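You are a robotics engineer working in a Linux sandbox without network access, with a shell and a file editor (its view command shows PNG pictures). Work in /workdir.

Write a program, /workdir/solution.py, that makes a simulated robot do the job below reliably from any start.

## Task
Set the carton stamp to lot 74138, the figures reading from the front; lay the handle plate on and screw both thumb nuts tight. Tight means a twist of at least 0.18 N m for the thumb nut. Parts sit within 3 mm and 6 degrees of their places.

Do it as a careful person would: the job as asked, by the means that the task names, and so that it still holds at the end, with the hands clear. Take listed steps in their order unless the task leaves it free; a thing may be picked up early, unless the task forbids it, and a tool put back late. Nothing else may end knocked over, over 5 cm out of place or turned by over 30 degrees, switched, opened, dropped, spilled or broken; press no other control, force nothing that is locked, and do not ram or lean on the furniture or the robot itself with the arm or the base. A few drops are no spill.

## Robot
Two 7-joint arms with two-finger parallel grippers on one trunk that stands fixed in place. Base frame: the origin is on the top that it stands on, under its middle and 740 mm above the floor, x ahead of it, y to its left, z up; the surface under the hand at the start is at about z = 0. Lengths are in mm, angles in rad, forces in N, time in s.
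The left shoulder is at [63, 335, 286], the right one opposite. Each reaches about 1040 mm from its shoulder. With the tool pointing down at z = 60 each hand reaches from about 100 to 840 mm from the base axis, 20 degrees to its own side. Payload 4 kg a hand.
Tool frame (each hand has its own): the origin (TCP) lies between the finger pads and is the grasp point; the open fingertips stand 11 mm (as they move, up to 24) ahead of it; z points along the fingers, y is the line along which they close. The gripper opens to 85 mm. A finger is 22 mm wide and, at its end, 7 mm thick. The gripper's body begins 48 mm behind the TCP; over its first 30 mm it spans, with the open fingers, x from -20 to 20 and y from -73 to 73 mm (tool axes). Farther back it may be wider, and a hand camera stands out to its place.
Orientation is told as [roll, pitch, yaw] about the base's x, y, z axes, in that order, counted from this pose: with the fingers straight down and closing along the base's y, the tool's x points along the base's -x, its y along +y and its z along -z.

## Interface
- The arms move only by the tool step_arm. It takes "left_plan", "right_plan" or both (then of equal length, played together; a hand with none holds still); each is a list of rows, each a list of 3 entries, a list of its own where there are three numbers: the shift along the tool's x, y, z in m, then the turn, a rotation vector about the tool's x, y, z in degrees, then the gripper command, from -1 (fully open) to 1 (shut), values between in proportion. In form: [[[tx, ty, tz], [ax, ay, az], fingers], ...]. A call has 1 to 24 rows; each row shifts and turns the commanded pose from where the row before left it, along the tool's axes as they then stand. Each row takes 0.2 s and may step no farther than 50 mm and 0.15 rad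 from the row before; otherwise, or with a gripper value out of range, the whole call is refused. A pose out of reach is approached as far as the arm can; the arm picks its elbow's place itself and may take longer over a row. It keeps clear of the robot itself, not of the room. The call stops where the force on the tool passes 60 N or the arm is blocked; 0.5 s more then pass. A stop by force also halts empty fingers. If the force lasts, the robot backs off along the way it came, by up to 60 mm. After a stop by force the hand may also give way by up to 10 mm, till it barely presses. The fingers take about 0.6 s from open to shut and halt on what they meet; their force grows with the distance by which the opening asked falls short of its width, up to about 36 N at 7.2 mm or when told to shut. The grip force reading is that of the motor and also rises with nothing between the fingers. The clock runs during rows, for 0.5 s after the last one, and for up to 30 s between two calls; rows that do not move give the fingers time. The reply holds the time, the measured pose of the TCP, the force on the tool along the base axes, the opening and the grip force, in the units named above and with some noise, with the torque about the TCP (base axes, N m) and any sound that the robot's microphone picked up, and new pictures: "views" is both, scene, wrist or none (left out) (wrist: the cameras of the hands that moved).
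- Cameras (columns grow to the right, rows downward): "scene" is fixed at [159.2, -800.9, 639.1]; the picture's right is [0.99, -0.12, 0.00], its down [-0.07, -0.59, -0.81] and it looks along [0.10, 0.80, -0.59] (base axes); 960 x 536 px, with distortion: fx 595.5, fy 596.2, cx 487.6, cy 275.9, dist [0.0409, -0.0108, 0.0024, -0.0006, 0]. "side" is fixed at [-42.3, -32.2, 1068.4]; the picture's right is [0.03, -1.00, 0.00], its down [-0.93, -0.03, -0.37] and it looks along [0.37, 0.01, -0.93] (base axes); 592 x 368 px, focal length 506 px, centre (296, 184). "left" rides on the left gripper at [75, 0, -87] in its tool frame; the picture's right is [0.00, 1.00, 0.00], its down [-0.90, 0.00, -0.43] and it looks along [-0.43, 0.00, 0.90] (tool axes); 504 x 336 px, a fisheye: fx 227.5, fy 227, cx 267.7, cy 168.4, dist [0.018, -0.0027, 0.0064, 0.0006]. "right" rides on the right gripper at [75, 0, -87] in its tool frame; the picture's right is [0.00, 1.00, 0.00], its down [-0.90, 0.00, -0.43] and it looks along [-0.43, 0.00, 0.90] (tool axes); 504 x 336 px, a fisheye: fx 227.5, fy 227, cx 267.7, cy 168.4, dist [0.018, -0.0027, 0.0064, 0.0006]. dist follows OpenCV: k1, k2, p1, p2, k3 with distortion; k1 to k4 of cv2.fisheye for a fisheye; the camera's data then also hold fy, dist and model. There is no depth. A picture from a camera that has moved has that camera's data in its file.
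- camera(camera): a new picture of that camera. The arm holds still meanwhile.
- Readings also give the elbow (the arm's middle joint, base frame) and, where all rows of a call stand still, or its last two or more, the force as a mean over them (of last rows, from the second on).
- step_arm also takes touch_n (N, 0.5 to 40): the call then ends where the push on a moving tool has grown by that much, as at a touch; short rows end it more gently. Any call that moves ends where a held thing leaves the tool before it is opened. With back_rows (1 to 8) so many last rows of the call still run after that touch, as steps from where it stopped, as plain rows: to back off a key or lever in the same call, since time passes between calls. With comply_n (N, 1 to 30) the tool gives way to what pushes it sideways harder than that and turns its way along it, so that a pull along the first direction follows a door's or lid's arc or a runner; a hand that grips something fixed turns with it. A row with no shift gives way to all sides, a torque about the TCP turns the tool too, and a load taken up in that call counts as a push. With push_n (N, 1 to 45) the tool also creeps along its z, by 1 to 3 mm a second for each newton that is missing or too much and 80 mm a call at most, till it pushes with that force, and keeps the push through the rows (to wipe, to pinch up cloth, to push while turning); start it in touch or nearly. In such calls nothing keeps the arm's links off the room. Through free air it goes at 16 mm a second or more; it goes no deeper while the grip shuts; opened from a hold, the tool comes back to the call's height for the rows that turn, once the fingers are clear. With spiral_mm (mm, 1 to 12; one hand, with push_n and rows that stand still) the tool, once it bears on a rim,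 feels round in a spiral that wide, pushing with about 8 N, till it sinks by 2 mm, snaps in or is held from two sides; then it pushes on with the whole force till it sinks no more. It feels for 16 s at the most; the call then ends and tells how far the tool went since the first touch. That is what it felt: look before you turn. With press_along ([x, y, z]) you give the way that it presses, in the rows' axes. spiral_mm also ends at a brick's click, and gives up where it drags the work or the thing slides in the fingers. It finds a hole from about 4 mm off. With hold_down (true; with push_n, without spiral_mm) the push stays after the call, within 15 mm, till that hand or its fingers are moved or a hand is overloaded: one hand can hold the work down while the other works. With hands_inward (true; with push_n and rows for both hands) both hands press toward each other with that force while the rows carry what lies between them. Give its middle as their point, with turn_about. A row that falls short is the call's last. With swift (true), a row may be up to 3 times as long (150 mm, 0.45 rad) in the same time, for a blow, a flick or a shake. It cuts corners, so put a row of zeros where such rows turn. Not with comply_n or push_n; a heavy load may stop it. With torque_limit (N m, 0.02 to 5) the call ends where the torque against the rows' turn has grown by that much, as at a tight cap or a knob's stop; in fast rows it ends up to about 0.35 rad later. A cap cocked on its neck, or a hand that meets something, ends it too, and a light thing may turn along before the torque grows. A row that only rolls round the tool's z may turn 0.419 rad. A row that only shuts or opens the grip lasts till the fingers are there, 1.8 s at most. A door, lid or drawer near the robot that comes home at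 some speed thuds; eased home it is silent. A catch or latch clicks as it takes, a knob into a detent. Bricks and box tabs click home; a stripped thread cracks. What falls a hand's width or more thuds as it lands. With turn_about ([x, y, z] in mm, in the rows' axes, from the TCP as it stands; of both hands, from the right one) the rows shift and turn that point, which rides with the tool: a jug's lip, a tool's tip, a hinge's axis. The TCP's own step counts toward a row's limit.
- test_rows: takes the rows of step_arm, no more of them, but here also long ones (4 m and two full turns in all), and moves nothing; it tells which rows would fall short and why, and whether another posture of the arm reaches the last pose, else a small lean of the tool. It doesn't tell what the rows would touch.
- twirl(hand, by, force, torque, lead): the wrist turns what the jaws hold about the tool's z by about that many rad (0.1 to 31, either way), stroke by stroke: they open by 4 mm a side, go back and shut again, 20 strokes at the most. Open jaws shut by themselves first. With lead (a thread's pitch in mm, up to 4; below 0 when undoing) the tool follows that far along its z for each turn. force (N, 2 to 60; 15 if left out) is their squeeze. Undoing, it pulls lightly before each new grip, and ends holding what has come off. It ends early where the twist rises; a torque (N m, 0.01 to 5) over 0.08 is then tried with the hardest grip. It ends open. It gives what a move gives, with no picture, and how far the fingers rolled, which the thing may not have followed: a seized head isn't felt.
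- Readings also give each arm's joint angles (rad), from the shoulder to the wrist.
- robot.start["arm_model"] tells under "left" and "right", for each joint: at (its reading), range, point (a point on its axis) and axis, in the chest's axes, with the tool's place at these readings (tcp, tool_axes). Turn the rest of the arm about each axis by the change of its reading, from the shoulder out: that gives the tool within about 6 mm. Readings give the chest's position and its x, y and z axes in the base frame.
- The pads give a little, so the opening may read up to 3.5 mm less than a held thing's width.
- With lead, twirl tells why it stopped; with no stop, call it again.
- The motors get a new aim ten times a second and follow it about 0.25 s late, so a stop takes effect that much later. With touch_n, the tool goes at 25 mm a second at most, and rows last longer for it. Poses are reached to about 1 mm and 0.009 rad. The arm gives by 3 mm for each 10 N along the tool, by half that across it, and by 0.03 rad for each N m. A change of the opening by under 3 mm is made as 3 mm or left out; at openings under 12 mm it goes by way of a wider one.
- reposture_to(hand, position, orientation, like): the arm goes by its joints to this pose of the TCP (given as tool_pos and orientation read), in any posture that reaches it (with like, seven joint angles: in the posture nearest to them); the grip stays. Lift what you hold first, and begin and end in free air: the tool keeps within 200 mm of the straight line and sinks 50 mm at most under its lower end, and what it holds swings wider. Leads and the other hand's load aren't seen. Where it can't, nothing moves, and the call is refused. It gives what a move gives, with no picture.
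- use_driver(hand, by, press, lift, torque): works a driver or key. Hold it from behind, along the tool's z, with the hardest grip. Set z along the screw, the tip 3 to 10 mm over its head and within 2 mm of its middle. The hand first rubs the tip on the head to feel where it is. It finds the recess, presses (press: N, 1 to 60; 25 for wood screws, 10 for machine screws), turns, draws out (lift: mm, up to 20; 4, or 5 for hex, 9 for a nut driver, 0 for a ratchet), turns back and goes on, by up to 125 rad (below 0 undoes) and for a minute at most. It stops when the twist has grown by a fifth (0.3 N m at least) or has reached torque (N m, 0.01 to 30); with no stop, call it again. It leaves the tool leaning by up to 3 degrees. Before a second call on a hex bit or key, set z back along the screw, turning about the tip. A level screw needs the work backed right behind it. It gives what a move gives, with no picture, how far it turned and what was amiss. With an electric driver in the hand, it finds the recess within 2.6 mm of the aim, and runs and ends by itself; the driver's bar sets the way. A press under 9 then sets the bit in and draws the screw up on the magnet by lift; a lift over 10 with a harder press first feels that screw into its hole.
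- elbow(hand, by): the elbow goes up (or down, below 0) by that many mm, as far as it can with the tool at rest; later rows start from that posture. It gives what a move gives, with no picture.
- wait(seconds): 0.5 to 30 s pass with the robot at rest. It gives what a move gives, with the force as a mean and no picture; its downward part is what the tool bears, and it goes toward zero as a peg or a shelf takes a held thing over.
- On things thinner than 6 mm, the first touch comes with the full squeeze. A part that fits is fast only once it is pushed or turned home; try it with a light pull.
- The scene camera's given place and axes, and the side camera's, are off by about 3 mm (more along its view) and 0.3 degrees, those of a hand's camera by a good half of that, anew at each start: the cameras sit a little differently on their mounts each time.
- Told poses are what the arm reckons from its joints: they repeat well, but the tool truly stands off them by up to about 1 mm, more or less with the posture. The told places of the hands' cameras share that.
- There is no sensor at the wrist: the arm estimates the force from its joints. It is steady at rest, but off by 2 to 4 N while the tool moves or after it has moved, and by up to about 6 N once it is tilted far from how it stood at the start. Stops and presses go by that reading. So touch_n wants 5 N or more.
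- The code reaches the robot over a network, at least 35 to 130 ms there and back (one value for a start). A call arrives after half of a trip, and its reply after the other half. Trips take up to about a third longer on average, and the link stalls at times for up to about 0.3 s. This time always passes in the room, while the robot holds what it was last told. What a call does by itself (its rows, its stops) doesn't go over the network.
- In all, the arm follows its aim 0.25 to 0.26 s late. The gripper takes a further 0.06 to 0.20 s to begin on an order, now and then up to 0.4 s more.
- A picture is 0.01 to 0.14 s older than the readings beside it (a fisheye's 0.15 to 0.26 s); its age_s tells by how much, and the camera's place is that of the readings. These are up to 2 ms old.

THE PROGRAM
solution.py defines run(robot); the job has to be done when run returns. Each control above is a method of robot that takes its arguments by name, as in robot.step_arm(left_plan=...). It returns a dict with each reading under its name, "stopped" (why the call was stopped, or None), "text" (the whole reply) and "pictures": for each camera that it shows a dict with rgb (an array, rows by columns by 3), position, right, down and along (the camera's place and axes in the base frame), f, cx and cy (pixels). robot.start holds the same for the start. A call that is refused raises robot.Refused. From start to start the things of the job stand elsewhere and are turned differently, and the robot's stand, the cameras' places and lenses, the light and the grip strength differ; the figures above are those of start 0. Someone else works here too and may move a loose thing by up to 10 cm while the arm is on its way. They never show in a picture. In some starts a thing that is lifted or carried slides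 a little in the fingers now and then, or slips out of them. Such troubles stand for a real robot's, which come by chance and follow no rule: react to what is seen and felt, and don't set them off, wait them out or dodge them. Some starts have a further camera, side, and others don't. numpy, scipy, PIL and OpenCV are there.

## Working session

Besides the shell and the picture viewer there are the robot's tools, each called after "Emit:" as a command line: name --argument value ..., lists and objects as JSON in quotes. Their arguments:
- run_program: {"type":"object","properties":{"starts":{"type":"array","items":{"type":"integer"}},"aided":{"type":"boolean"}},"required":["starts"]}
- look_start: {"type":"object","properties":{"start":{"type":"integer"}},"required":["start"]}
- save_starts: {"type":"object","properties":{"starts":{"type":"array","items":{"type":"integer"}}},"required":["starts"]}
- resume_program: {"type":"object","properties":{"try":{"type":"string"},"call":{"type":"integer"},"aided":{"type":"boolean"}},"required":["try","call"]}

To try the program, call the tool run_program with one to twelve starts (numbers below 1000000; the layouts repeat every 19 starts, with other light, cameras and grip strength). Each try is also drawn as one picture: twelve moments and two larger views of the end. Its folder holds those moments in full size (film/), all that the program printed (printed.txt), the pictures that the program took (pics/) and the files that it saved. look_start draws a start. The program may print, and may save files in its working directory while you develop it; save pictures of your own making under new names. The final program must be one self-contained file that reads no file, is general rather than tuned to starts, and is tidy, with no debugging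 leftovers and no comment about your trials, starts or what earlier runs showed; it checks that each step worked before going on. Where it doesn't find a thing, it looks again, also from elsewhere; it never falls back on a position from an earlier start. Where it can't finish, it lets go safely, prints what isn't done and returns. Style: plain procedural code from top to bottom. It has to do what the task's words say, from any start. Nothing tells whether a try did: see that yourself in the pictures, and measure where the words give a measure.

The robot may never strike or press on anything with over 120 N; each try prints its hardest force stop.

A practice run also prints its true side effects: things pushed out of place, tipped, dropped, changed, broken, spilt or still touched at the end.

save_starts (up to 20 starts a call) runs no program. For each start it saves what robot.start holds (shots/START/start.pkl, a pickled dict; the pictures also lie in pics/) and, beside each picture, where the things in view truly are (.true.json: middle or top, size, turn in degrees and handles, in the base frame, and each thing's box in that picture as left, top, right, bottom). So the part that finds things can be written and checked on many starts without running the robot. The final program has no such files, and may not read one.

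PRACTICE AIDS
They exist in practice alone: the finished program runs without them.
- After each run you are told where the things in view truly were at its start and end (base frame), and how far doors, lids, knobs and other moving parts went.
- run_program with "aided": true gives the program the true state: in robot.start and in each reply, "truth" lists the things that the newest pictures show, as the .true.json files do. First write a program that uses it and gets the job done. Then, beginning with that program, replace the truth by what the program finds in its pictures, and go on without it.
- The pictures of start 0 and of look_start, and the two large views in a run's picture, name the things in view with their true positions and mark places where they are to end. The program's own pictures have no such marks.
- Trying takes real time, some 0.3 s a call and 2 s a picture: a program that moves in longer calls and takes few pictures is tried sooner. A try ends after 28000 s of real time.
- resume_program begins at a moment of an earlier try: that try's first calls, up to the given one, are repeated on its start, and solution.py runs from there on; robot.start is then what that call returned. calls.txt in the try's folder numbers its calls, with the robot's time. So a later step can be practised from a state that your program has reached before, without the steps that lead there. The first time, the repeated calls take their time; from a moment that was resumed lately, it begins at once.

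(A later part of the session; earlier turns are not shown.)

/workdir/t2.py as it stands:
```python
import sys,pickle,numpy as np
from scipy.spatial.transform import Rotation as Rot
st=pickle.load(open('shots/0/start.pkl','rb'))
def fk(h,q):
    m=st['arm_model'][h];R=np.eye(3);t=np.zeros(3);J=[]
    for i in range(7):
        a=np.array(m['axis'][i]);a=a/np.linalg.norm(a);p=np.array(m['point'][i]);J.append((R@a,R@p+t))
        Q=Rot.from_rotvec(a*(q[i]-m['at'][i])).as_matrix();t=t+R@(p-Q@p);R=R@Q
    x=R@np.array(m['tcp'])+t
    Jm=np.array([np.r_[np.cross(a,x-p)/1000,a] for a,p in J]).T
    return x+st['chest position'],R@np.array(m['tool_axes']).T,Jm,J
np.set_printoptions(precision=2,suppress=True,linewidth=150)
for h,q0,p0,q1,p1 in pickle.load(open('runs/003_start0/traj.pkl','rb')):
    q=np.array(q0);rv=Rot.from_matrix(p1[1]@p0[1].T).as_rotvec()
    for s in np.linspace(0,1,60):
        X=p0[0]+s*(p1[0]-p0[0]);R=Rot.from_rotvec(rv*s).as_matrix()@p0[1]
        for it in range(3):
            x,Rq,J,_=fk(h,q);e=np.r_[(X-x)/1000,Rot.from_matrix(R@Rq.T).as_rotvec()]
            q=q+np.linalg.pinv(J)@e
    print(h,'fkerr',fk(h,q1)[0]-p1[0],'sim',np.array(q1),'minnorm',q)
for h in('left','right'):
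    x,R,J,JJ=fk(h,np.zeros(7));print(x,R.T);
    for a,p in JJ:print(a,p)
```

```bash
cd /workdir && cat dev/p2_camera.py dev/p3_shapes.py
```

```text
# ---------------------------------------------------------------- hand cameras

NOMINAL_MOUNT = pose(about(Y, np.radians(-25.5)) @ about(Z, np.pi / 2), (75, 0, -87))
DISC = cv2.getStructuringElement(cv2.MORPH_ELLIPSE, (9, 9))
PAINTS = ("wood", "ivory", "red", "blue", "slate", "dark", "bore", "steel", "paper")


def above(values, limit, width):
    return np.clip((values - limit) / width, -1, 1)


def colours_of(rgb):
    """Warmth, greenness and lightness of each pixel."""
    red, green, blue = np.moveaxis(np.log(cv2.GaussianBlur(rgb.astype(np.float32), (0, 0), 0.9) + 4), 2, 0)
    return np.dstack([red - blue, green - (red + blue) / 2, (red + green + blue) / 3])


def table_colour(pictures):
    """The colour of the well-lit table, which fills most of the pictures."""
    colours = np.vstack([colours_of(picture["rgb"])[20:200:3, 90:420:3].reshape(-1, 3) for picture in pictures])
    colours = colours[colours[:, 2] > np.percentile(colours[:, 2], 40)]
    return np.median(colours[colours[:, 0] > np.percentile(colours[:, 0], 80) - 0.15], 0)


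def paint_maps(rgb, table):
    """How much each pixel looks like each paint, from -1 to 1; colours are judged against the table's."""
    warmth, green, light = np.moveaxis(colours_of(rgb) - table.astype(np.float32), 2, 0)
    lit = light[(np.abs(warmth) < 0.09) & (light > -0.7)]
    light = light - (np.percentile(lit, 65) if len(lit) > 3000 else 0)
    unprinted = cv2.morphologyEx(light, cv2.MORPH_CLOSE, DISC)
    around = cv2.morphologyEx(light, cv2.MORPH_CLOSE, np.ones((45, 45), np.uint8))
    reddish = np.minimum(above(0.15 * warmth - green, 0.13, 0.05), above(light, -2.6, 0.3))
    grey = above(-warmth, 0.13 + 0.1 * np.minimum(light, 0), 0.06)
    maps = dict(wood=[-grey, -reddish, above(light, -2.2, 0.3)],
                ivory=[grey, above(warmth, -0.35, 0.05), above(unprinted, -0.85, 0.25), -reddish],
                red=[reddish],
                blue=[above(-warmth, 0.48 - 0.13 * np.minimum(light, 0), 0.06), above(-green, -0.12, 0.05)],
                slate=[above(-warmth, 0.22, 0.08), above(-light, 0.05, 0.12), above(-green, -0.12, 0.05)],
                dark=[above(-warmth, 0.0, 0.12), above(-light, 0.5, 0.15), above(around - light, 0.25, 0.2)],
                bore=[above(cv2.morphologyEx(light, cv2.MORPH_BLACKHAT, np.ones((17, 17), np.uint8)), 0.3, 0.3), above(-light, 0.7, 0.3)],
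                steel=[grey, above(warmth, -0.5, 0.06), above(light, -0.45 + 0.5 * above(-warmth, 0.42, 0.05).clip(0), 0.25)],
                paper=[grey, above(unprinted, -0.45, 0.25), above(warmth, -0.45, 0.05)])
    return np.dstack([np.min(maps[paint], 0) for paint in PAINTS])


def finger_boxes(gap):
    """The parts of the hand that its camera sees, in the tool frame."""
    tip, boxes = fingertip(gap), [box(np.eye(4), (0, 0, -95), (44, 90, 66))]
    for side in (1, -1):
        knee, hip = np.array([0, side * (gap / 2 + 16), tip - 44]), np.array([0, side * 45, -75])
        boxes += [box(np.eye(4), (0, side * (gap / 2 + 4), tip - 19), (23, 9, 39)),
                  box(np.eye(4), (0, side * (gap / 2 + 10), tip - 26), (20, 10, 36)),
                  box(np.eye(4), (knee + hip) / 2, (36, abs(knee[1] - hip[1]) + 28, knee[2] - hip[2] + 12))]
    return boxes


def uncovered(view, boxes):
    """A mask of the pixels that look at the table past all of the boxes."""
    height, width = view["rgb"].shape[:2]
    eye = view["camera"][:3, 3]
    ways = rays(view, np.dstack(np.meshgrid(np.arange(1, width, 3.0), np.arange(1, height, 3.0))))
    ends = eye + ways * (eye[2] / np.maximum(-ways[..., 2:], 0.1))
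    return cv2.resize((~blocked(eye, ends, boxes)).astype(np.float32), (width, height))


def view_of(hand, picture, tool, gap):
    """A picture with its lens, the pose of the tool that carried the camera, and maps made from it."""
    rgb = picture["rgb"]
    view = dict(hand=hand, tool=tool, gap=gap, rgb=rgb, focal=np.array([picture["f"], picture["fy"]]),
                centre=np.array([picture["cx"], picture["cy"]]), dist=np.array(picture["dist"]),
                camera=tool @ state[hand]["mount"], smooth=cv2.GaussianBlur(rgb.astype(np.float32), (0, 0), 0.6))
    view["unprinted"] = cv2.morphologyEx(view["smooth"], cv2.MORPH_CLOSE, DISC)
    lens = cv2.circle(np.zeros(rgb.shape[:2], np.float32), view["centre"].astype(int), 250, 1, -1)
    lens *= uncovered(view, [(tool @ frame, half) for frame, half in finger_boxes(gap)])
    view["open"] = cv2.erode(lens, np.ones((5, 5), np.uint8), borderValue=0)
    view["known"] = view["open"] * uncovered(view, stand_boxes() + arm_boxes("left")[:-1] + arm_boxes("right")[:-1])
    view["paints"] = paint_maps(rgb, state[hand]["table"]) * view["known"][..., None]
    return screened(view)


def screened(view):
    """Blank out the walls and the leaflet, which are as pale as the types."""
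    free = uncovered(view, world["tall"])
    view.update(known=view["known"] * free, paints=view["paints"] * free[..., None])
    return view


def snap(hand):
    picture = state["robot"].camera(camera=hand)["pictures"][hand]
    return view_of(hand, picture, tool_of(hand), gap_of(hand))


def bend_of(view, angle):
    square, (a, b, c, d) = angle * angle, view["dist"]
    return 1 + square * (a + square * (b + square * (c + square * d)))


def project(view, points):
    """Pixels of points in the base frame."""
    local = (points - view["camera"][:3, 3]) @ view["camera"][:3, :3]
    radius = np.hypot(local[..., 0], local[..., 1]) + 1e-9
    angle = np.arctan2(radius, local[..., 2])
    return local[..., :2] * (angle * bend_of(view, angle) / radius)[..., None] * view["focal"] + view["centre"]


def rays(view, pixels):
    """Unit directions of pixels in the base frame."""
    flat = (pixels - view["centre"]) / view["focal"]
    radius = np.linalg.norm(flat, axis=-1) + 1e-9
    angle = radius
    for _ in range(6):
        angle = radius / bend_of(view, angle)
    local = np.concatenate([flat * (np.sin(angle) / radius)[..., None], np.cos(angle)[..., None]], -1)
    return local @ view["camera"][:3, :3].T


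def blocked(eye, points, boxes):
    """Whether a box stands between the eye (or each of many eyes) and each point."""
    hidden = np.zeros(np.broadcast_shapes(eye.shape, points.shape)[:-1], bool)
    for frame, half in boxes:
        start, way = (eye - frame[:3, 3]) @ frame[:3, :3], (points - eye) @ frame[:3, :3] + 1e-9
        one, two = (-half - start) / way, (half - start) / way
        enter, leave = np.minimum(one, two).max(-1), np.maximum(one, two).min(-1)
        hidden |= (enter < leave) & (enter < 0.998) & (leave > 0)
    return hidden


def look_at(target, distance, earlier=(), hands=HANDS, facing=None, but=()):
    """Take a picture of a point from about that distance, from a direction unlike those of earlier views."""
    tilts = [np.zeros(3)] + [0.35 * sign * axis for axis in (X, Y) for sign in (1, -1)]
    turns = np.array([about(Z, yaw) @ rot(tilt) @ DOWN for yaw in np.arange(12) * np.pi / 6 for tilt in tilts])
    sights = unit(np.array([(0, 0.05, 1), (0, -0.3, 1), (0.45, -0.15, 1), (-0.45, -0.15, 1), (0, 0.3, 1)]))
    offsets = carry(NOMINAL_MOUNT, sights * distance)
    tools = pose(turns[:, None], target - np.einsum("tij,sj->tsi", turns, offsets)).reshape(-1, 4, 4)
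    eyes = spot(tools, NOMINAL_MOUNT[:3, 3])
    ways = unit(eyes - target)
    costs = 1.5 * np.abs(np.arccos(ways[:, 2]) - 0.5) + 1.2 * (np.pi - lean(tools))
    if facing is not None:
        costs = 6 * np.arccos(ways @ unit(facing)) + 0.5 * (np.pi - lean(tools))
    for view in earlier:
        costs += 8 * np.maximum(0.8 - np.arccos(np.clip(ways @ unit(view["camera"][:3, 3] - target), -1, 1)), 0)
    options = []
    for hand in hands:
        boxes = obstacles(hand)
        usable = in_reach(hand, tools) & (ways[:, 2] > 0.5) & (hand_clearance(tools, FULL_GAP, boxes) > 18)
        usable &= ~blocked(eyes, target, world["tall"] + boxes[len(world["tall"]):][:7])
        total = costs + 2.0 * blocked(eyes, target, obstacles(hand, but)) + resting_cost(hand)
        total += 0.3 * apart(tools, state[hand]["aim"])[1] * (resting_cost(hand) == 0)
        picks = np.flatnonzero(usable)[np.argsort(total[usable])][:40]
        if len(picks):
            cost, index, joints = best_path(hand, tools[picks, None], total[picks])
            options.append((cost, hand, tools[picks[index]], joints))
    for cost, hand, tool, joints in sorted(options, key=lambda option: option[0]):
        if np.isfinite(cost):
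            rest(OTHER[hand])
            set_gap(hand, FULL_GAP)
            go(hand, tool[None], joints)
            return snap(hand)
    raise Trouble("no camera can be brought to look there")


# ---------------------------------------------------------------- shapes, and fitting them to pictures

def cuboid(width, depth, bottom, top, x=0.0, y=0.0):
    return np.array(list(itertools.product((x - width / 2, x + width / 2), (y - depth / 2, y + depth / 2), (bottom, top))))


def ring(diameter, z, x=0.0, y=0.0, sides=24):
    angles = np.arange(sides) * 2 * np.pi / sides
    return np.column_stack([x + diameter / 2 * np.cos(angles), y + diameter / 2 * np.sin(angles), np.full(sides, z)])


def lathe(*profile, x=0.0, y=0.0):
    """The corners of a round body, from its (diameter, z) pairs."""
    return np.vstack([ring(diameter, z, x, y) for diameter, z in profile])


def oblong(width, depth, z, x=0.0, y=0.0):
    return cuboid(width, depth, z, z, x, y)[[0, 4, 6, 2]]


def along_edge(a, b, normals, spacing):
    """Rows of point, direction, the two face normals and length, for pieces of an edge."""
    count = max(1, round(np.linalg.norm(b - a) / spacing))
    return [np.r_[a + (b - a) * (i + 0.5) / count, unit(b - a), normals[0], normals[1], np.linalg.norm(b - a) / count]
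            for i in range(count)]


def make_shape(parts, outlines=(), spacing=3.0, outline_paint=None):
    """A shape from convex parts (corners, paint) and flat outlines drawn on it, counter-clockwise from outside."""
    edges, patches, paints, planes = [], [], [], []
    for corners, paint in parts:
        hull = ConvexHull(corners)
        normals = hull.equations[:, :3]
        planes.append(np.unique(hull.equations.round(5), axis=0))
        for i, (triangle, neighbours) in enumerate(zip(hull.simplices, hull.neighbors)):
            for k, j in enumerate(neighbours):
                if i < j and normals[i] @ normals[j] < 0.9999:
                    edges += along_edge(*corners[np.delete(triangle, k)], normals[[i, j]], spacing)
        triangles = corners[hull.simplices]
        sides = triangles[:, 1:] - triangles[:, :1]
        areas = np.linalg.norm(np.cross(sides[:, 0], sides[:, 1]), axis=1) / 2
        order = np.lexsort(normals.round(3).T)
        count = int(areas.sum() / (1.6 * spacing) ** 2) + 12
        which = order[np.searchsorted(np.cumsum(areas[order]), (np.arange(count) + 0.5) * areas.sum() / count)]
        shares = np.outer(np.arange(count) + 0.5, [0.7548777, 0.5698403]) % 1
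        shares = np.where(shares.sum(1, keepdims=True) > 1, 1 - shares, shares)
        points = triangles[which, 0] + np.einsum("ns,nsi->ni", shares, sides[which])
        patches.append(np.column_stack([points, normals[which], np.full(count, areas.sum() / count)]))
        paints += [paint] * count
    for corners in outlines:
        normal = unit(np.cross(corners[1] - corners[0], corners[2] - corners[1]))
        for a, b in zip(corners, np.roll(corners, -1, 0)):
            edges += along_edge(a, b, (normal, normal), spacing)
            if outline_paint:
                patches.append(np.r_[(a + corners.mean(0)) / 2, normal, 25])
                paints.append(outline_paint)
    edges, patches = np.array(edges), np.vstack(patches)
    bare = ~inside(planes, patches[:, :3] + 0.3 * patches[:, 3:6])
    edges = edges[~inside(planes, edges[:, :3] + 0.1 * (edges[:, 6:9] + edges[:, 9:12]))]
    return dict(edges=edges, patches=patches[bare], paints=np.array(paints)[bare], planes=planes,
                corners=[corners for corners, _ in parts])


def inside(planes, points):
    return np.any([(points @ part[:, :3].T + part[:, 3]).max(-1) < 0 for part in planes], 0)


def hidden_by(planes, eye, points):
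    """Whether one of the convex parts stands between the eye and each point."""
    hidden = np.zeros(len(points), bool)
    for part in planes:
        start, speed = part[:, :3] @ eye + part[:, 3] + 0.2, (points - eye) @ part[:, :3].T + 1e-9
        crossing = -start / speed
        enter, leave = np.where(speed < 0, crossing, -np.inf).max(1), np.where(speed > 0, crossing, np.inf).min(1)
        hidden |= (enter < leave) & (enter < 1) & (leave > 0)
    return hidden


def sample(image, pixels):
    flat = pixels.reshape(len(pixels), -1, 2).astype(np.float32)
    return cv2.remap(image, flat, None, cv2.INTER_LINEAR).reshape(pixels.shape[:-1] + image.shape[2:])


def seen_edges(shape, frame, view, screens):
    """The pieces of edge that a view shows of the shape in that pose."""
    edges, eye = shape["edges"], view["camera"][:3, 3]
    local = spot(inverse(frame), eye)
    sights = unit(local - edges[:, :3])
    one, two = (sights * edges[:, 6:9]).sum(1), (sights * edges[:, 9:12]).sum(1)
    sharp = (edges[:, 6:9] * edges[:, 9:12]).sum(1)
    sharp = (sharp < 0.6) | (sharp > 0.9999)
    edges = edges[((one * two < 0) | (sharp & (np.minimum(one, two) > 0.15))) & (np.maximum(one, two) > 0.15 * sharp)]
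    points = carry(frame, edges[:, :3])
    shown = ~hidden_by(shape["planes"], local, edges[:, :3]) & ~blocked(eye, points, screens)
    return edges[shown & (sample(view["open"], project(view, points)) > 0.99)] if len(edges) else edges


def edge_offsets(shape, frame, view, reach, screens=()):
    """For each visible piece of edge: its point, its normal in the picture, how far off the picture's edge lies, and its strength."""
    edges = seen_edges(shape, frame, view, screens)
    if not len(edges):
        return edges, edges[:, :3], edges[:, :2], edges[:, 0], edges[:, 0]
    points = carry(frame, edges[:, :3])
    pixels = project(view, points)
    along = project(view, points + edges[:, 3:6] @ frame[:3, :3].T * 0.1) - pixels
    length = np.linalg.norm(along, axis=1) * 10 * edges[:, 12]
    along = unit(along)
    across = along[:, ::-1] * [-1, 1]
    steps = np.arange(-reach - 1, reach + 1.1, 0.5)
    grid = pixels[:, None, None] + steps[:, None, None] * across[:, None, None] + np.array([[-1], [0], [1]]) * along[:, None, None]
    printed = edges[:, 2, None, None] > shape.get("print_above", np.inf)
    profile = np.where(printed, sample(view["unprinted"], grid).mean(2), sample(view["smooth"], grid).mean(2))
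    slopes = np.linalg.norm(profile[:, 2:] - profile[:, :-2], axis=2)
    peaks = (slopes[:, 1:-1] >= slopes[:, 2:]) & (slopes[:, 1:-1] >= slopes[:, :-2])
    contrast = slopes[:, 1:-1] / (profile[:, 2:-2].mean(2) + 25)
    strength = peaks * contrast ** 2 / (contrast ** 2 + 0.08 ** 2)
    best = (strength * np.exp(-(steps[2:-2] / reach) ** 2 / 1.5)).argmax(1)
    before, peak, after = (slopes[np.arange(len(best)), best + i] for i in range(3))
    offsets = steps[2:-2][best] + np.clip(0.25 * (after - before) / (2 * peak - before - after + 1e-6), -0.25, 0.25)
    return edges, points, across, offsets, strength[np.arange(len(best)), best] * np.minimum(length, 6)


def motion_rates(view, points, across, frame):
    """How fast the points cross their edges in the picture as the frame shifts along and turns about its own axes."""
    pixels = project(view, points)
    rates = np.column_stack([((project(view, points + 0.01 * axis) - pixels) * across).sum(1) * 100 for axis in frame[:3, :3].T])
    return np.hstack([rates, np.cross(carry(inverse(frame), points), rates)])


def align(shape, frame, views, reaches=(4, 3, 2, 2, 1.5, 1.5), slack=(30, 30, 30, 1, 1, 1), screens=()):
    """Fit a shape's edges to the pictures; slack tells how far it may be off along and about its axes.

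    Returns the pose and the share of the edges' length that is found in the pictures."""
    first, stiffness = frame, 1 / np.square(slack)
    for reach in reaches:
        away = inverse(first) @ frame
        matrix, pull = np.diag(stiffness), -stiffness * np.r_[away[:3, 3], rotvec(away[:3, :3])]
        found = total = 1e-6
        for view in views:
            edges, points, across, offsets, strength = edge_offsets(shape, frame, view, reach, screens)
            weights = 0.1 * strength / (1 + (3 * offsets / reach) ** 2)
            rates = motion_rates(view, points, across, frame)
            matrix, pull = matrix + rates.T * weights @ rates, pull + rates.T @ (weights * offsets)
            found += (strength * np.exp(-offsets ** 2)).sum()
            total += np.minimum(edges[:, 12] * view["focal"][0] / np.linalg.norm(points - view["camera"][:3, 3], axis=1), 6).sum()
        step = np.linalg.solve(matrix, pull)
        frame = frame @ pose(rot(step[3:]), step[:3])
    return frame, found / max(total, 20)


def calibrate(hand, views):
    """Find how the camera really sits on its hand from where it sees the open finger pads."""
    outline, edges = np.array([(9.6, 50.1, 1), (9.6, 50.1, 8.8), (9.6, 42.1, 8.8), (-9.6, 42.1, 8.8), (-9.6, 42.1, -21)]), []
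    for line in (outline, outline * [1, -1, 1]):
        for a, b in zip(line, line[1:]):
            edges += along_edge(a, b, (-Z, -Z), 1.5)
    pads = dict(edges=np.array(edges), planes=[])
    own = [dict(view, camera=NOMINAL_MOUNT, open=np.ones_like(view["open"])) for view in views]
    fits = [align(pads, shift(*guess), own, (5, 4, 3, 2, 1.5, 1.5), (5, 5, 5, 1e-4, 1e-4, 1e-4))
            for guess in itertools.product((-3, 0, 3), repeat=3)]
    state[hand]["mount"] = inverse(max(fits, key=lambda fit: fit[1])[0]) @ NOMINAL_MOUNT
    for view in views:
        view["camera"] = view["tool"] @ state[hand]["mount"]


def paint_score(shape, frames, views):
    """For many poses of a shape, how well the pictures show its paints where its faces would be."""
    patches, channel = shape["patches"], np.array([PAINTS.index(paint) for paint in shape["paints"]])
    points = carry(frames, patches[:, :3]).astype(np.float32)
    normals = (patches[:, 3:6] @ np.swapaxes(frames[:, :3, :3], 1, 2)).astype(np.float32)
    doubt = 0.25 + 0.75 * normals[..., 2].clip(0)  # upright faces take on the table's colour
    total = 0
    for view in views:
        facing = np.einsum("hpi,hpi->hp", unit(view["camera"][:3, 3].astype(np.float32) - points), normals).clip(0)
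        height, width = view["open"].shape
        column, row = np.moveaxis(project(view, points).round().astype(int).clip(0, (width - 1, height - 1)), 2, 0)
        match = view["paints"][row, column, channel]
        total = total + (facing * np.where(match < 0, 1.4 * doubt * match, match)) @ patches[:, 6]
    return total / len(views) / (patches[:, 6].sum() / 4)


def lowest(shape, frames):
    return (frames[..., 2, :3] @ np.vstack(shape["corners"]).T).min(-1) + frames[..., 2, 3]


def search(shape, frames, views, step, turn, count=8):
    """From many guesses, climb to the few distinct poses that suit the pictures' paints best."""
    random = np.random.default_rng(0)
    scores = np.concatenate([paint_score(shape, frames[i:i + 1000], views) for i in range(0, len(frames), 1000)])
    for keep, scale in ((160, 1), (120, 1), (90, 0.7), (60, 0.7), (45, 0.5), (36, 0.4), (30, 0.3), (30, 0.2)):
        best = np.argsort(-scores)[:keep]
        frames, scores = frames[best], scores[best]
        trials = np.repeat(frames[:, None], 7, 1)
        trials[..., :3, 3] += random.normal(size=trials.shape[:2] + (3,)) * step * scale
        trials[..., :3, :3] = rot(random.normal(size=trials.shape[:2] + (3,)) * turn * scale) @ trials[..., :3, :3]
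        trials[..., 2, 3] -= np.minimum(lowest(shape, trials) + 1, 0)
        tried = paint_score(shape, trials.reshape(-1, 4, 4), views).reshape(len(frames), -1)
        better = tried.max(1) > scores
        frames[better], scores[better] = trials[better, tried[better].argmax(1)], tried[better].max(1)
    found = []
    for frame in frames[np.argsort(-scores)]:
        if all(apart(frame, other)[0] > 1.5 * np.max(step) or apart(frame, other)[1] > 2 * np.max(turn) for other in found):
            found.append(frame)
    return found[:count]
```

```bash
cd /workdir && cat dev/p4_things.py
```

```text
# ---------------------------------------------------------------- the things of the job

SLOT_PITCH, STUD_SPAN, HOLDER_TOP, STUD_TOP = 21.0, 80.0, 28.0, 69.0
LEAFLET_SLOPE = pose(about(X, np.radians(60.5)))
SHAPES = dict(
    type=dict(make_shape([(cuboid(19.3, 25.7, 1.8, 19.4), "ivory"), (cuboid(15.2, 19.6, -17.6, 1.8), "ivory"),
                          (cuboid(14.2, 18.2, -19.4, -17.6), "red")]), print_above=2),
    nut=make_shape([(lathe((27.8, -3.5), (27.8, 7.5)), "dark"), (lathe((19, -7.5), (19, -3.5)), "dark")],
                   [ring(8, 7.5, sides=12), ring(8, -7.5, sides=12)[::-1]], outline_paint="bore"),
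    plate=make_shape([(cuboid(192, 26.2, -32, -24.3), "steel"), (lathe((21, -24.3), (17.5, -10)), "red"),
                      (lathe((17.5, -10), (17.5, -5), (30, 10), (32, 17), (30.4, 24), (22, 30), (10, 32)), "red")],
                     [ring(8.2, z, x, sides=12)[::way] for x in (-STUD_SPAN, STUD_SPAN) for z, way in ((-24.3, 1), (-32, -1))], 4),
    holder=make_shape([(cuboid(192, 36.2, -5, 0), "steel")], [oblong(16.5, 20.4, 0, SLOT_PITCH * i) for i in range(-2, 3)]),
    cradle=make_shape([(cuboid(236, 96, 0, 23), "blue")], spacing=6),
    board=make_shape([(cuboid(210, 150, 0, 8), "slate")], spacing=6),
    rack=make_shape([(cuboid(210, 130, 0, 8), "slate"), (cuboid(192, 112, 8, 22), "wood")], spacing=6),
    leaflet=make_shape([(carry(LEAFLET_SLOPE, cuboid(420, 305, -1, 0, y=152.5)), "paper")], spacing=12))
FIGURES = {  # the middle lines of the printed strokes
    "0": [[(0, 7.6), (-2.6, 6.5), (-3.6, 3), (-3.6, -0.5), (-2.6, -4), (0, -5), (2.6, -4), (3.6, -0.5), (3.6, 3), (2.6, 6.5), (0, 7.6)]],
    "1": [[(-3.3, 5), (0.5, 7.6), (0.5, -4.7)], [(-3.8, -4.7), (4.2, -4.7)]],
    "2": [[(-3.6, 5), (-2.3, 7), (0, 7.6), (2.6, 6.8), (3.5, 4.5), (2, 2), (-2, -1.5), (-3.7, -4.7), (4, -4.7)]],
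    "3": [[(-3.5, 5.2), (-2, 7.2), (0, 7.6), (2.6, 7), (3.5, 4.7), (2.3, 2.3), (-0.5, 1.5)],
          [(-0.5, 1.5), (2.7, 0.6), (3.9, -2), (2.7, -4.4), (0, -5), (-2.4, -4.4), (-3.7, -2.5)]],
    "4": [[(2.4, -5.2), (2.4, 7.8), (-4.3, -1.9), (4.6, -1.9)]],
    "5": [[(3.5, 7.5), (-2.9, 7.5), (-3.3, 1.6), (0.5, 3.2), (3, 2), (3.9, -1), (2.8, -4.2), (0, -5), (-2.3, -4.4), (-3.6, -2.6)]],
    "7": [[(-4, 7.5), (4, 7.5), (0.5, 1.5), (-1, -5.2)]],
    "8": [[(0, 1.6), (-2.7, 2.6), (-3.5, 5), (-2.4, 7.1), (0, 7.7), (2.4, 7.1), (3.5, 5), (2.7, 2.6), (0, 1.6)],
          [(0, 1.6), (-3, 0.5), (-3.9, -2), (-2.7, -4.4), (0, -5.1), (2.7, -4.4), (3.9, -2), (3, 0.5), (0, 1.6)]]}
LEVEL = (20, 20, 1, 1e-3, 1e-3, 0.3)
CELL = 3.0
FLOOR = np.dstack(np.meshgrid(np.arange(0, 850, CELL), np.arange(-800, 800, CELL), indexing="ij"))


def floor_map(views, z):
    """The paints on a level plane, averaged over the views with the nearer ones counting more, and where they are known."""
    points, total, weight = np.dstack([FLOOR, np.full(FLOOR.shape[:2], z)]), 0, 0
    for view in views:
        pixels = project(view, points)
        nearness = (400 / np.linalg.norm(points - view["camera"][:3, 3], axis=2))[..., None] ** 4
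        total = total + nearness * sample(view["paints"], pixels)
        weight = weight + nearness * sample(view["known"], pixels)[..., None]
    return dict(zip(PAINTS, np.moveaxis(total / (weight + 0.03), 2, 0).astype(np.float32)), known=weight[..., 0] > 0.02)


def matches(paint, size, band, count, hollow=False):
    """The places and turns at which a map best shows an oblong (or its rim alone) against its surroundings."""
    reach = int((np.hypot(*size) / 2 + band) / CELL) + 1
    offsets = np.dstack(np.meshgrid(*[np.arange(-reach, reach + 1) * CELL] * 2, [0], indexing="ij"))
    yaws, responses = np.linspace(-np.pi, 0, 48 if size[0] > 60 else 4, endpoint=False), []
    for yaw in yaws:
        beyond = (np.abs(offsets @ about(Z, yaw))[..., :2] - np.array(size) / 2).max(2)
        inner, outer = (beyond <= 0) & (beyond > -band), (beyond > 0) & (beyond < band)
        outer |= hollow & (beyond <= -band) & (beyond > -2 * band)
        responses.append(cv2.filter2D(paint, -1, inner / inner.sum() - outer / outer.sum()) / 2)
    best, turn = np.max(responses, 0), np.argmax(responses, 0)
    peaks = np.argwhere(best == ndimage.maximum_filter(best, 7))
    peaks = peaks[np.argsort(-best[tuple(peaks.T)])[:count]]
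    return [(best[i, j], pose(about(Z, yaws[turn[i, j]]), (*FLOOR[i, j], 0))) for i, j in peaks]


def find_furniture(kind, views, guesses):
    """The best of several guesses at a big thing on the table, fitted to the views."""
    fits = [(*align(SHAPES[kind], frame, views, (6, 5, 4, 3, 2, 2, 1.5), LEVEL), match) for match, frame in guesses]
    frame, quality, match = max(fits, key=lambda fit: fit[1] + fit[2])
    dbg(kind, frame[:3, 3], np.degrees(heading(frame[:3, 0])).round(1), np.array([quality, match]), np.array([f[1] + f[2] for f in fits]))
    if quality < 0.25 or match < 0.2:
        raise Trouble(f"the {kind} is not found")
    return frame


def walls(floor):
    """Walls are taken to stand where the table ends, ahead and to the left."""
    wood, boxes = ndimage.binary_opening(floor["wood"] > 0.2, np.ones((5, 5))), []
    for axis in (0, 1):
        end = FLOOR[..., axis].mean(1 - axis)[np.flatnonzero(wood.sum(1 - axis) * CELL > 90)].max()
        boxes.append(box(np.eye(4), np.eye(3)[axis] * (end + 40) + 500 * Z, 3000 - 2900 * np.eye(3)[axis]))
    return boxes


def footprint(boxes, margin):
    """The cells of the floor map that lie under or near the boxes."""
    points = np.dstack([FLOOR, np.zeros(FLOOR.shape[:2])])
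    return np.any([box_distance(points + frame[2, 3] * Z, frame, half) < margin for frame, half in boxes], 0)


def clutter(views):
    """Boxes round whatever else lies on the table."""
    floor = floor_map(views, 30)
    other = floor["known"] & (floor["wood"] < -0.5) & ~footprint(world["low"] + world["tall"], 35) & (FLOOR[..., 0] > 60)
    labels, count = ndimage.label(ndimage.binary_opening(other, np.ones((15, 15))))
    cells = [FLOOR[labels == i + 1] for i in range(count)]
    oblongs = [cv2.minAreaRect(part.astype(np.float32)) for part in cells]
    return [box(pose(about(Z, np.radians(angle)), (*centre, 40)), (0, 0, 0), (*size, 80)) for centre, size, angle in oblongs]


def facing_paint(frame, points, paint, views):
    """Of a pose and its half turn, the one that has the points on that paint."""
    frames = (frame, frame @ pose(about(Z, np.pi)))
    return max(frames, key=lambda turned: sum(sample(view["paints"], project(view, carry(turned, points)))[:, PAINTS.index(paint)].sum() for view in views))


def map_furniture(views):
    """Find the cradle with the holder, the rack, the parts board and the leaflet, and note them as obstacles."""
    floor = floor_map(views, 8)
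    cradle = find_furniture("cradle", views, matches(floor_map(views, 23)["blue"], (236, 96), 20, 2))
    board = find_furniture("board", views, matches(floor["slate"] * (floor["blue"] < 0.8), (210, 150), 20, 4))
    rack = find_furniture("rack", views, matches(-floor["wood"], (210, 130), 9, 4, hollow=True))
    leaflet = find_furniture("leaflet", views, [(match, frame @ pose(about(Z, np.pi * (frame[0, 1] < 0))) @ shift(0, -50, 0))
                                                for match, frame in matches(floor["paper"], (420, 100), 20, 6)])
    holder = max((align(SHAPES["holder"], cradle @ shift(x, y, HOLDER_TOP), views, (3, 2, 2, 1.5), LEVEL)
                  for x, y in itertools.product((-4, 0, 4), repeat=2)), key=lambda fit: fit[1])[0]
    holder[2, 3] = HOLDER_TOP
    holder = facing_paint(holder, oblong(12, 1, 0, y=-15), "red", views)
    board = facing_paint(board, oblong(110, 36, 18, y=35), "wood", views)
    board[2, 3] = rack[2, 3] = 0
    world.update(holder=holder, rack=rack)
    world["tall"] = [box(leaflet @ LEAFLET_SLOPE, (0, 153, -10), (426, 312, 26)), box(leaflet, (0, 140, 60), (426, 120, 120))]
    world["tall"] += walls(floor_map(views, 0))
    world["low"] = [box(holder, (0, 0, -16.5), (236, 96, 23)), box(holder, (0, 0, -8), (192, 36, 16)),
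                    box(rack, (0, 0, 4), (210, 130, 8)), box(rack, (0, 0, 11), (192, 112, 22)), box(rack, (0, 0, 5.6), (170, 90, 11.2)),
                    box(board, (0, 0, 4), (210, 150, 8))]
    for side in (1, -1):
        world["low"] += [box(holder, (side * STUD_SPAN, 0, 20.5), (7, 7, 41)), box(board, (side * 55, 35, 9), (10, 50, 18)),
                         box(board, (side * 35, -40, 9), (6, 6, 18))]
    for view in views:
        screened(view)
    world["clutter"] = clutter(views)
    world["low"] += world["clutter"]


def thing_boxes(thing):
    frame = thing["frame"]
    if thing["kind"] == "nut":
        return [box(frame @ pose(about(Z, i * np.pi / 3)), (0, 0, 0), (25, 14, 15)) for i in range(3)]
    return [box(frame, (corners.max(0) + corners.min(0)) / 2, np.ptp(corners, axis=0)) for corners in SHAPES[thing["kind"]]["corners"]]


def guessed_turns(kind):
    """Ways in which a loose thing may stand, lie or lean."""
    tilts, yaws = dict(type=((0, 40, 90, 135, 180), 18), nut=((0, 20, 45, 90, 180), 8), plate=((0, 90), 24))[kind]
    turns = [about(Z, 2 * np.pi * i / yaws) @ about(axis, np.radians(tilt)) for tilt in tilts for i in range(yaws)
             for axis in ((X, Y) if kind == "type" and tilt % 180 else (X,))
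             if tilt % 180 or (i < yaws / 2 and kind != "nut") or i == 0]
    return np.array(turns)


def levelled(frame):
    """The pose with its most nearly upright axis set upright, and the slack that keeps it so and at its height."""
    upright = np.arange(3) == np.abs(frame[2, :3]).argmax()
    up = frame[:3, :3] @ upright * np.sign(frame[2, :3] @ upright)
    turn = rot(unit(np.cross(up, Z)) * np.arccos(min(up[2], 1)))
    return pose(turn @ frame[:3, :3], frame[:3, 3]), np.r_[np.where(upright, 0.15, 20), np.where(upright, 0.5, 1e-3)]


def supports(place, radius):
    """The heights at which a thing could rest at that place."""
    found = [(box_distance(np.r_[place[:2], frame[2, 3]], frame, half * [1, 1, 100]), frame[2, 3] + half[2]) for frame, half in world["low"]]
    return {round(top, 1) for distance, top in found if distance < radius} | ({0} if min(found)[0] > -radius else set())


def boxes_of(but=()):
    """The low furniture and the loose things as boxes."""
    return world["low"] + [part for thing in world["things"] if not any(thing is other for other in but) for part in thing_boxes(thing)]


def refit(kind, guesses, views, but=()):
    """Fit a loose thing's edges from each guess, both freely and resting level: the best pose and its quality."""
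    shape, fits = SHAPES[kind], []
    screens = [(frame, half) for frame, half in boxes_of(but) if box_distance(guesses[0][:3, 3], frame, half) < 150]
    for guess in guesses:
        fits.append((*align(shape, guess, views, (5, 4, 3, 2, 2, 1.5), screens=screens), 0.0))
        for level, slack in (levelled(guess), levelled(fits[-1][0])):
            for height in supports(level[:3, 3], 60 if kind == "plate" else 8):
                rise = height - lowest(shape, level)
                if abs(rise) < 8:
                    fit = align(shape, shift(0, 0, rise) @ level, views, (4, 3, 2, 2, 1.5), slack, screens)
                    fits.append((*fit, 0.13 if kind == "type" and level[2, 2] > 0.9 else 0.05))
    frames, quality, bonus = (np.array(column) for column in zip(*fits))
    best = np.argmax(quality + bonus + 0.3 * paint_score(shape, frames, views) + 0.04 * np.minimum(lowest(shape, frames) + 1.5, 0))
    return frames[best], quality[best]


def locate(kind, place, views, but=()):
    """The pose of a loose thing near a place, and how well the views agree with it."""
    shape = SHAPES[kind]
    offsets = np.array(list(itertools.product((-6, 0, 6), repeat=3)))[::1 if kind == "nut" else 2]
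    frames = pose(guessed_turns(kind)[:, None], place + offsets).reshape(-1, 4, 4) @ shift(0, 0, -14 * (kind == "plate"))
    frames[:, 2, 3] -= np.minimum(lowest(shape, frames), 0)
    return refit(kind, search(shape, frames, views, 3, 0.07 if kind == "plate" else 0.15), views, but)


def showing(views, place, count=3):
    """The nearest views in which a place can be seen."""
    views = [view for view in views if sample(view["known"], project(view, place + cuboid(20, 20, 0, 0))).mean() > 0.7]
    return sorted(views, key=lambda view: np.linalg.norm(view["camera"][:3, 3] - place))[:count]


def sightings(kind, views, but=(), near=None):
    """Things of a kind that the views show and that are not yet known, the clearest first."""
    paints, size, heights, sunk = dict(type=(("ivory", "red"), 20, (20, 39, 50), 15), nut=(("dark", "bore"), 24, (15, 23), 8),
                                       plate=(("red",), 28, (22, 45, 66), 10))[kind]
    spots, found = [], []
    for z in heights:
        floor = floor_map(views, z)
        for paint in paints:
            width = 8 if paint == "bore" else 15 if (kind, paint) == ("type", "red") else size
            spots += [(match, frame[:3, 3] + (z - sunk) * Z) for match, frame in matches(floor[paint], (width, width), 10, 40)]
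    taken = [part for thing in world["things"] if not any(thing is other for other in but) for part in thing_boxes(thing)]
    taken += world["tall"] + world["clutter"] + [box(world["holder"], (0, 0, 0), (192, 40, 60))]
    tried = []
    for match, place in sorted(spots, key=lambda spot: -spot[0]):
        if match < 0.22 or len(tried) > 20 or (near is not None and np.linalg.norm((place - near)[:2]) > 150):
            continue
        if min(box_distance(place, *part) for part in taken) < 5 or any(np.linalg.norm(place - other) < 17 for other in tried):
            continue
        tried.append(place)
        seeing = showing(views, place)
        if seeing:
            frame, quality = locate(kind, place, seeing, but)
            paint = paint_score(SHAPES[kind], frame[None], seeing)[0]
            if min(box_distance(frame[:3, 3], *part) for part in taken) > 3:
                found.append(dict(kind=kind, frame=frame, score=quality + 0.5 * match, dbg=(match, quality, paint)))
                taken += thing_boxes(found[-1]) * int(quality > 0.3)
    return sorted(found, key=lambda thing: -thing["score"])


def figure_picture(strokes):
    """A type's top as it should look, two pixels to the mm."""
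    picture = np.zeros((22 * 8 + 4, 15 * 8 + 4), np.float32)
    for line, width in [(line, 17) for line in strokes] + [([(-6.3, -10.2), (6.3, -10.2)], 9)]:
        cv2.polylines(picture, [(np.array(line) * [8, -8] + [62, 82]).astype(np.int32)], False, 1, width)
    return -cv2.GaussianBlur(picture, (0, 0), 5)[2::4, 2::4]


def read_figure(frame, views):
    """The figure on a type's top (None if it is unclear), and the type's pose with y toward the figure's head."""
    across, down = np.meshgrid(np.arange(-19, 20) / 2, np.arange(-24, 29) / 2)
    face = np.dstack([across, -down, np.full(across.shape, 19.4)])
    frames, scores, weight = (frame, frame @ pose(about(Z, np.pi))), np.zeros((2, len(FIGURES))), 1e-6
    for view in views:
        sight = view["camera"][:3, 3] - frame[:3, 3]
        worth = max(unit(sight) @ frame[:3, 2] - 0.3, 0) * (170 / np.linalg.norm(sight)) ** 2
        if worth and sample(view["open"], project(view, carry(frame, face))).min() > 0.9:
            weight += worth
            for i, turned in enumerate(frames):
                seen = np.log(sample(view["smooth"], project(view, carry(turned, face))).sum(2) + 20)
                ink = -cv2.morphologyEx(seen, cv2.MORPH_BLACKHAT, np.ones((9, 9), np.uint8))
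                scores[i] += [worth * cv2.matchTemplate(ink, figure_picture(strokes), cv2.TM_CCOEFF_NORMED).max() for strokes in FIGURES.values()]
    turn, index = np.unravel_index(scores.argmax(), scores.shape)
    second, best = np.sort(scores.ravel())[-2:] / weight
    dbg("figure", list(FIGURES)[index], np.array([best, second, weight]))
    return list(FIGURES)[index] if best > 0.66 and best > second + 0.04 and weight > 0.15 else None, frames[turn]
```

```bash
cd /workdir && cat dev/harness.py dev/collect.py dev/off.py; cat /tmp/t2.py; cat show_truth.py
```

```text
# ======== development harness (not part of the final program)
import pickle as _pk, time as _tm, traceback as _tb
np.set_printoptions(precision=2, suppress=True, linewidth=170)
_LOG = []
import builtins as _bi
_F = open('debug.txt', 'w')
def dbg(*a): _bi.print(*a, file=_F, flush=True)
def print(*a):
    dbg('>>', *a); _SAID.append(' '.join(map(str, a)))
_SAID = []
_run, _snap = run, snap
def snap(hand):
    v = _snap(hand)
    _LOG.append(dict(view={k: v[k] for k in ('hand','tool','gap','rgb','focal','centre','dist','camera')}, joints={h: joints_of(h) for h in HANDS}, truth=_W.truth, call=_W.n, time=state["readings"]["time"], tag=_tb.extract_stack()[-2].name))
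    return v
class _W:
    n = 0; truth = None
    def __init__(s, r): s.r = r; s.start = r.start; s.Refused = r.Refused
    def __getattr__(s, name):
        f = getattr(s.r, name)
        def g(**k):
            _W.n += 1
            try: out = f(**k)
            except s.r.Refused as e:
                dbg(f'   [{_W.n}] {name} REFUSED', e); raise
            if 'truth' in out: _W.truth = out['truth']
            if name == 'test_rows':
                if 'short' in out['text']: dbg(f'   [{_W.n}] test', out['text'][:200])
            elif name != 'camera':
                h = k.get('hand') or ('left' if 'left_plan' in k else 'right' if 'right_plan' in k else 'right')
                extra = {a: b for a, b in k.items() if a not in ('left_plan', 'right_plan', 'hand', 'position', 'orientation', 'like')}
                known = ('left_', 'right_', 'chest', 'time', 'left joints', 'right joints', 'head')
                more = [l for l in out['text'].split('\n') if not l.startswith(known)]
                dbg(f'   [{_W.n}] t={out["time"]} {name} {h[0]} {extra or ""} p={out[h + "_tool_pos"]} o={out[h + "_orientation"]} gap={out[h + "_finger_gap"]} F={out[h + "_contact_force"]}', *[m[:260] for m in more])
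            return out
        return g
def run(robot):
    t0 = _tm.time()
    try: _run(_W(robot))
    finally:
        _bi.print('real', round(_tm.time() - t0), 'cpu', round(_tm.process_time()), '|', ' | '.join(_SAID[-2:])[-300:])
        _pk.dump(dict(log=_LOG, start={k: v for k, v in robot.start.items() if k != 'pictures'}, pictures={h: p for h, p in robot.start.get('pictures', {}).items() if h in HANDS}), open('log.pkl', 'wb'))
def thing_boxes(t): return t['boxes']
def run(robot):
    begin(robot)
    T=robot.start['truth']
    def fr(t): return pose(about(Z,np.radians(t['yaw'])),t['centre'])
    def learn(T):
        for t in T:
            if 'yaw' not in t: print('other',t['name'],t.get('centre')); continue
            if any(np.allclose(t['centre'],u['centre'],atol=2) and t['name']==u['name'] for u in world['things']): continue
            t=dict(t)
            if t['name']=='stamp leaflet':
                F=fr(t)@shift(0,0,-133)
                world['tall'].append(box(F@pose(about(X,np.radians(60.5)),(0,-93,0)),(0,155,-20),(440,330,50))); t['boxes']=[]
            elif t['name']=='handle plate': t['boxes']=[box(fr(t),(0,0,0),(192,64,70))]
            elif t['name'].startswith('figure'): t['boxes']=[box(fr(t),(0,0,0),(40,40,40))]
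            else: t['boxes']=[box(fr(t),(0,0,0),t['size'])]
            if t['name']=='setting cradle':
                world['tall']+= [box(np.eye(4),(t['centre'][0]+450,0,500),(100,3000,1000)),box(np.eye(4),(0,t['centre'][1]+650,500),(3000,100,1000))]
            world['things'].append(t)
    learn(T)
    def survey(h,y):
        g=np.array([pose(about(Z,a)@DOWN,(300,y,330)) for a in(-np.pi/2,np.pi/2)])
        c,i,j=best_path(h,g[:,None],[0,0.5]); go(h,g[i][None],j); snap(h); learn(_W.truth)
    survey('right',-470); survey('left',330); survey('left',130); rest('left'); survey('right',-270); survey('right',-70)
    things=[t for t in world['things'] if t['name'] in('type holder','thumb nut','handle plate') or t['name'].split()[1] in('seven','four','one','three','eight')]
    for t in sorted(things,key=lambda t:t['centre'][1]):
        views=[]; c=np.array(t['centre'])
        if t['name']=='type holder': c[2]=27
        print(t['name'],c)
        for k in range(3 if t['tilt'] or not t['name'].startswith('figure') or c[2]<30 else 2):
            try: 
                views.append(look_at(c,230 if t['name']=='handle plate' else 190 if t['name']=='type holder' else 170,views,but=[t])); _LOG[-1]['about']=t
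            except Trouble as e: print('TROUBLE',e)
import pickle,glob,sys,numpy as np,cv2,os
np.set_printoptions(precision=2,suppress=True,linewidth=170)
def source(*parts):
    import types
    m=types.ModuleType('sol'); src=''.join(open(f).read() for f in sorted(glob.glob('/workdir/dev/p[0-9]*.py')))
    open('/tmp/sol.py','w').write(src)
    exec(compile(src,'/tmp/sol.py','exec'),m.__dict__); return m
DATA={int(d.split('start')[1]):d for d in sorted(glob.glob('/workdir/runs/00[67]_start*'))}
def load(s): return pickle.load(open((DATA[s] if isinstance(s,int) else s)+'/log.pkl','rb'))
def truths(L):
    T={}
    for e in L['log']:
        for t in e['truth'] or []:
            if 'yaw' in t: T.setdefault((t['name'],tuple(t['centre'])),t)
    return list(T.values())
def sheet(ims,out,cols,labels=None):
    H=max(i.shape[0] for i in ims);W=max(i.shape[1] for i in ims);o=[]
    for k,i in enumerate(ims):
        if i.ndim==2:i=np.dstack([i]*3)
        i=cv2.copyMakeBorder(np.ascontiguousarray(np.clip(i,0,255).astype(np.uint8)),0,H-i.shape[0]+2,0,W-i.shape[1]+2,0)
        if labels: cv2.putText(i,str(labels[k]),(3,13),0,0.45,(0,255,255),1)
        o.append(i)
    while len(o)%cols:o.append(o[0]*0)
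    cv2.imwrite(out,np.vstack([np.hstack(o[i:i+cols]) for i in range(0,len(o),cols)])[:,:,::-1])
def crop(m,v,c,half,size=200):
    eye=v['camera'][:3,3];w=m.unit(np.array(c,float)-eye);r=m.unit(np.cross(v['camera'][:3,1],w));d=np.cross(w,r)
    g=(np.arange(size)+.5)/size*2*half-half
    P=np.array(c)+g[None,:,None]*r+g[:,None,None]*d
    uv=m.project(v,P).astype(np.float32)
    def to(Q):
        Q=np.asarray(Q)-eye;Q=Q/(Q@w)[...,None]*np.linalg.norm(np.array(c)-eye)
        return np.stack([Q@r,Q@d],-1)/(2*half)*size+size/2-.5
    return cv2.remap(v['rgb'],uv[...,0],uv[...,1],cv2.INTER_CUBIC),to
class Fake:
    def __init__(s,start): s.start=start
def mkview(m,e):
    v=e['view']; J=e.get('joints')
    if J is None:
        P=m.postures(v['hand'],v['tool'][None])[0]
        J={v['hand']:P[np.abs(P[:2,[2,4]]).sum(1).argmin()],m.OTHER[v['hand']]:np.array(m.REST[m.OTHER[v['hand']]])}
    for h in J: m.state['readings'][h+'_joint angles']=J[h]
    return m.view_of(v['hand'],dict(rgb=v['rgb'],f=v['focal'][0],fy=v['focal'][1],cx=v['centre'][0],cy=v['centre'][1],dist=v['dist']),v['tool'],v['gap'])
def views_of(m,L,pick=None):
    """rebuild all views (or those picked) with calibrated mounts"""
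    m.begin(Fake(dict(L['start'])))
    for h in m.HANDS:
        es=[e for e in L['log'] if e['view']['hand']==h and e['view']['gap']>84][:3]
        if es:
            m.state[h]['table']=m.table_colour([e['view'] for e in es])
            m.calibrate(h,[mkview(m,e) for e in es])
    for i,e in enumerate(L['log']):
        if pick is None or pick(i,e): e['v']=mkview(m,e)
    return [e for e in L['log'] if 'v' in e]
def groups(es):
    G={}
    for e in es:
        if 'about' in e: G.setdefault((e['about']['name'],tuple(e['about']['centre'])),[]).append(e)
    return [(g[0]['about'],[e['v'] for e in g]) for g in G.values()]
def draw(m,shape,F,v,half,size=200,centre=None,gamma=0.75,mark=True):
    im,to=crop(m,v,F[:3,3] if centre is None else centre,half,size); im=np.ascontiguousarray((255*(np.clip(im,0,255)/255.)**gamma).astype(np.uint8))
    e=m.seen_edges(shape,F,v,[])
    if mark:
      for p in to(m.carry(F,e[:,:3])): cv2.circle(im,tuple((p*16).round().astype(int)),8,(0,255,0),-1,cv2.LINE_AA,4)
    return im
import sys,time; sys.path.insert(0,'dev')
from off import *
m=source(); D=[]; m.dbg=lambda *a:D.append(a)
for s in list(DATA)[int(sys.argv[1])::2]:
    L=load(s); es=views_of(m,L,lambda i,e:i<5); vs=[e['v'] for e in es[:5]]
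    m.map_furniture(vs); W=m.world; t0=time.time()
    T=truths(dict(log=L['log'][:5]))
    P={'type':[t['centre'] for t in T if t['name'].startswith('fig')]+list(m.carry(W['rack'],[(-75,35,31),(75,35,31),(-25,-35,31)])),'nut':[t['centre'] for t in T if 'nut' in t['name']],'plate':[t['centre'] for t in T if 'plate' in t['name']]}
    print(s,'clutter',[(b[0][:2,3].round(),(b[1][:2]*2).round()) for b in W['clutter']])
    for kind,n in(('plate',1),('nut',2),('type',8)):
        f=m.sightings(kind,vs); out=[]
        for k,t in enumerate(f):
            d=np.linalg.norm(np.array(P[kind])-t['frame'][:3,3],axis=1).min()
            if d>5 or k>=n-1: out.append(f"{k}:{'ok' if d<5 else f'X{d:.0f}'}{t['frame'][:3,3].round() if d>5 else ''}{np.array(t['dbg'])}")
        print('  ',kind,len(f),*out[:4]); W['things']+=f[:n]
    print('   time',round(time.time()-t0))
import json,glob,pickle,sys
for s in range(19):
    T={}
    for f in glob.glob(f'shots/{s}/pics/*.true.json'):
        for t in json.load(open(f))['things']:
            T[(t['name'],tuple(t['centre']))]=t
    st=pickle.load(open(f'shots/{s}/start.pkl','rb'))
    print('==',s,list(st['pictures']),st['left_tool_pos'],st['right_tool_pos'],st['chest position'])
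    for k in sorted(T):
        t=T[k]
        if t['name'].startswith('figure') and t['tilt']==0 and t['name'].split()[1] not in 'seven four one three eight': continue
        print('  ',t['name'],t['centre'],t['size'] if not t['name'].startswith('figure') else '',t['yaw'],t['tilt'],t['foot_top_z'],{a:b for a,b in t.items() if a not in ('name','centre','size','yaw','tilt','foot_top_z','box')} or '')
```

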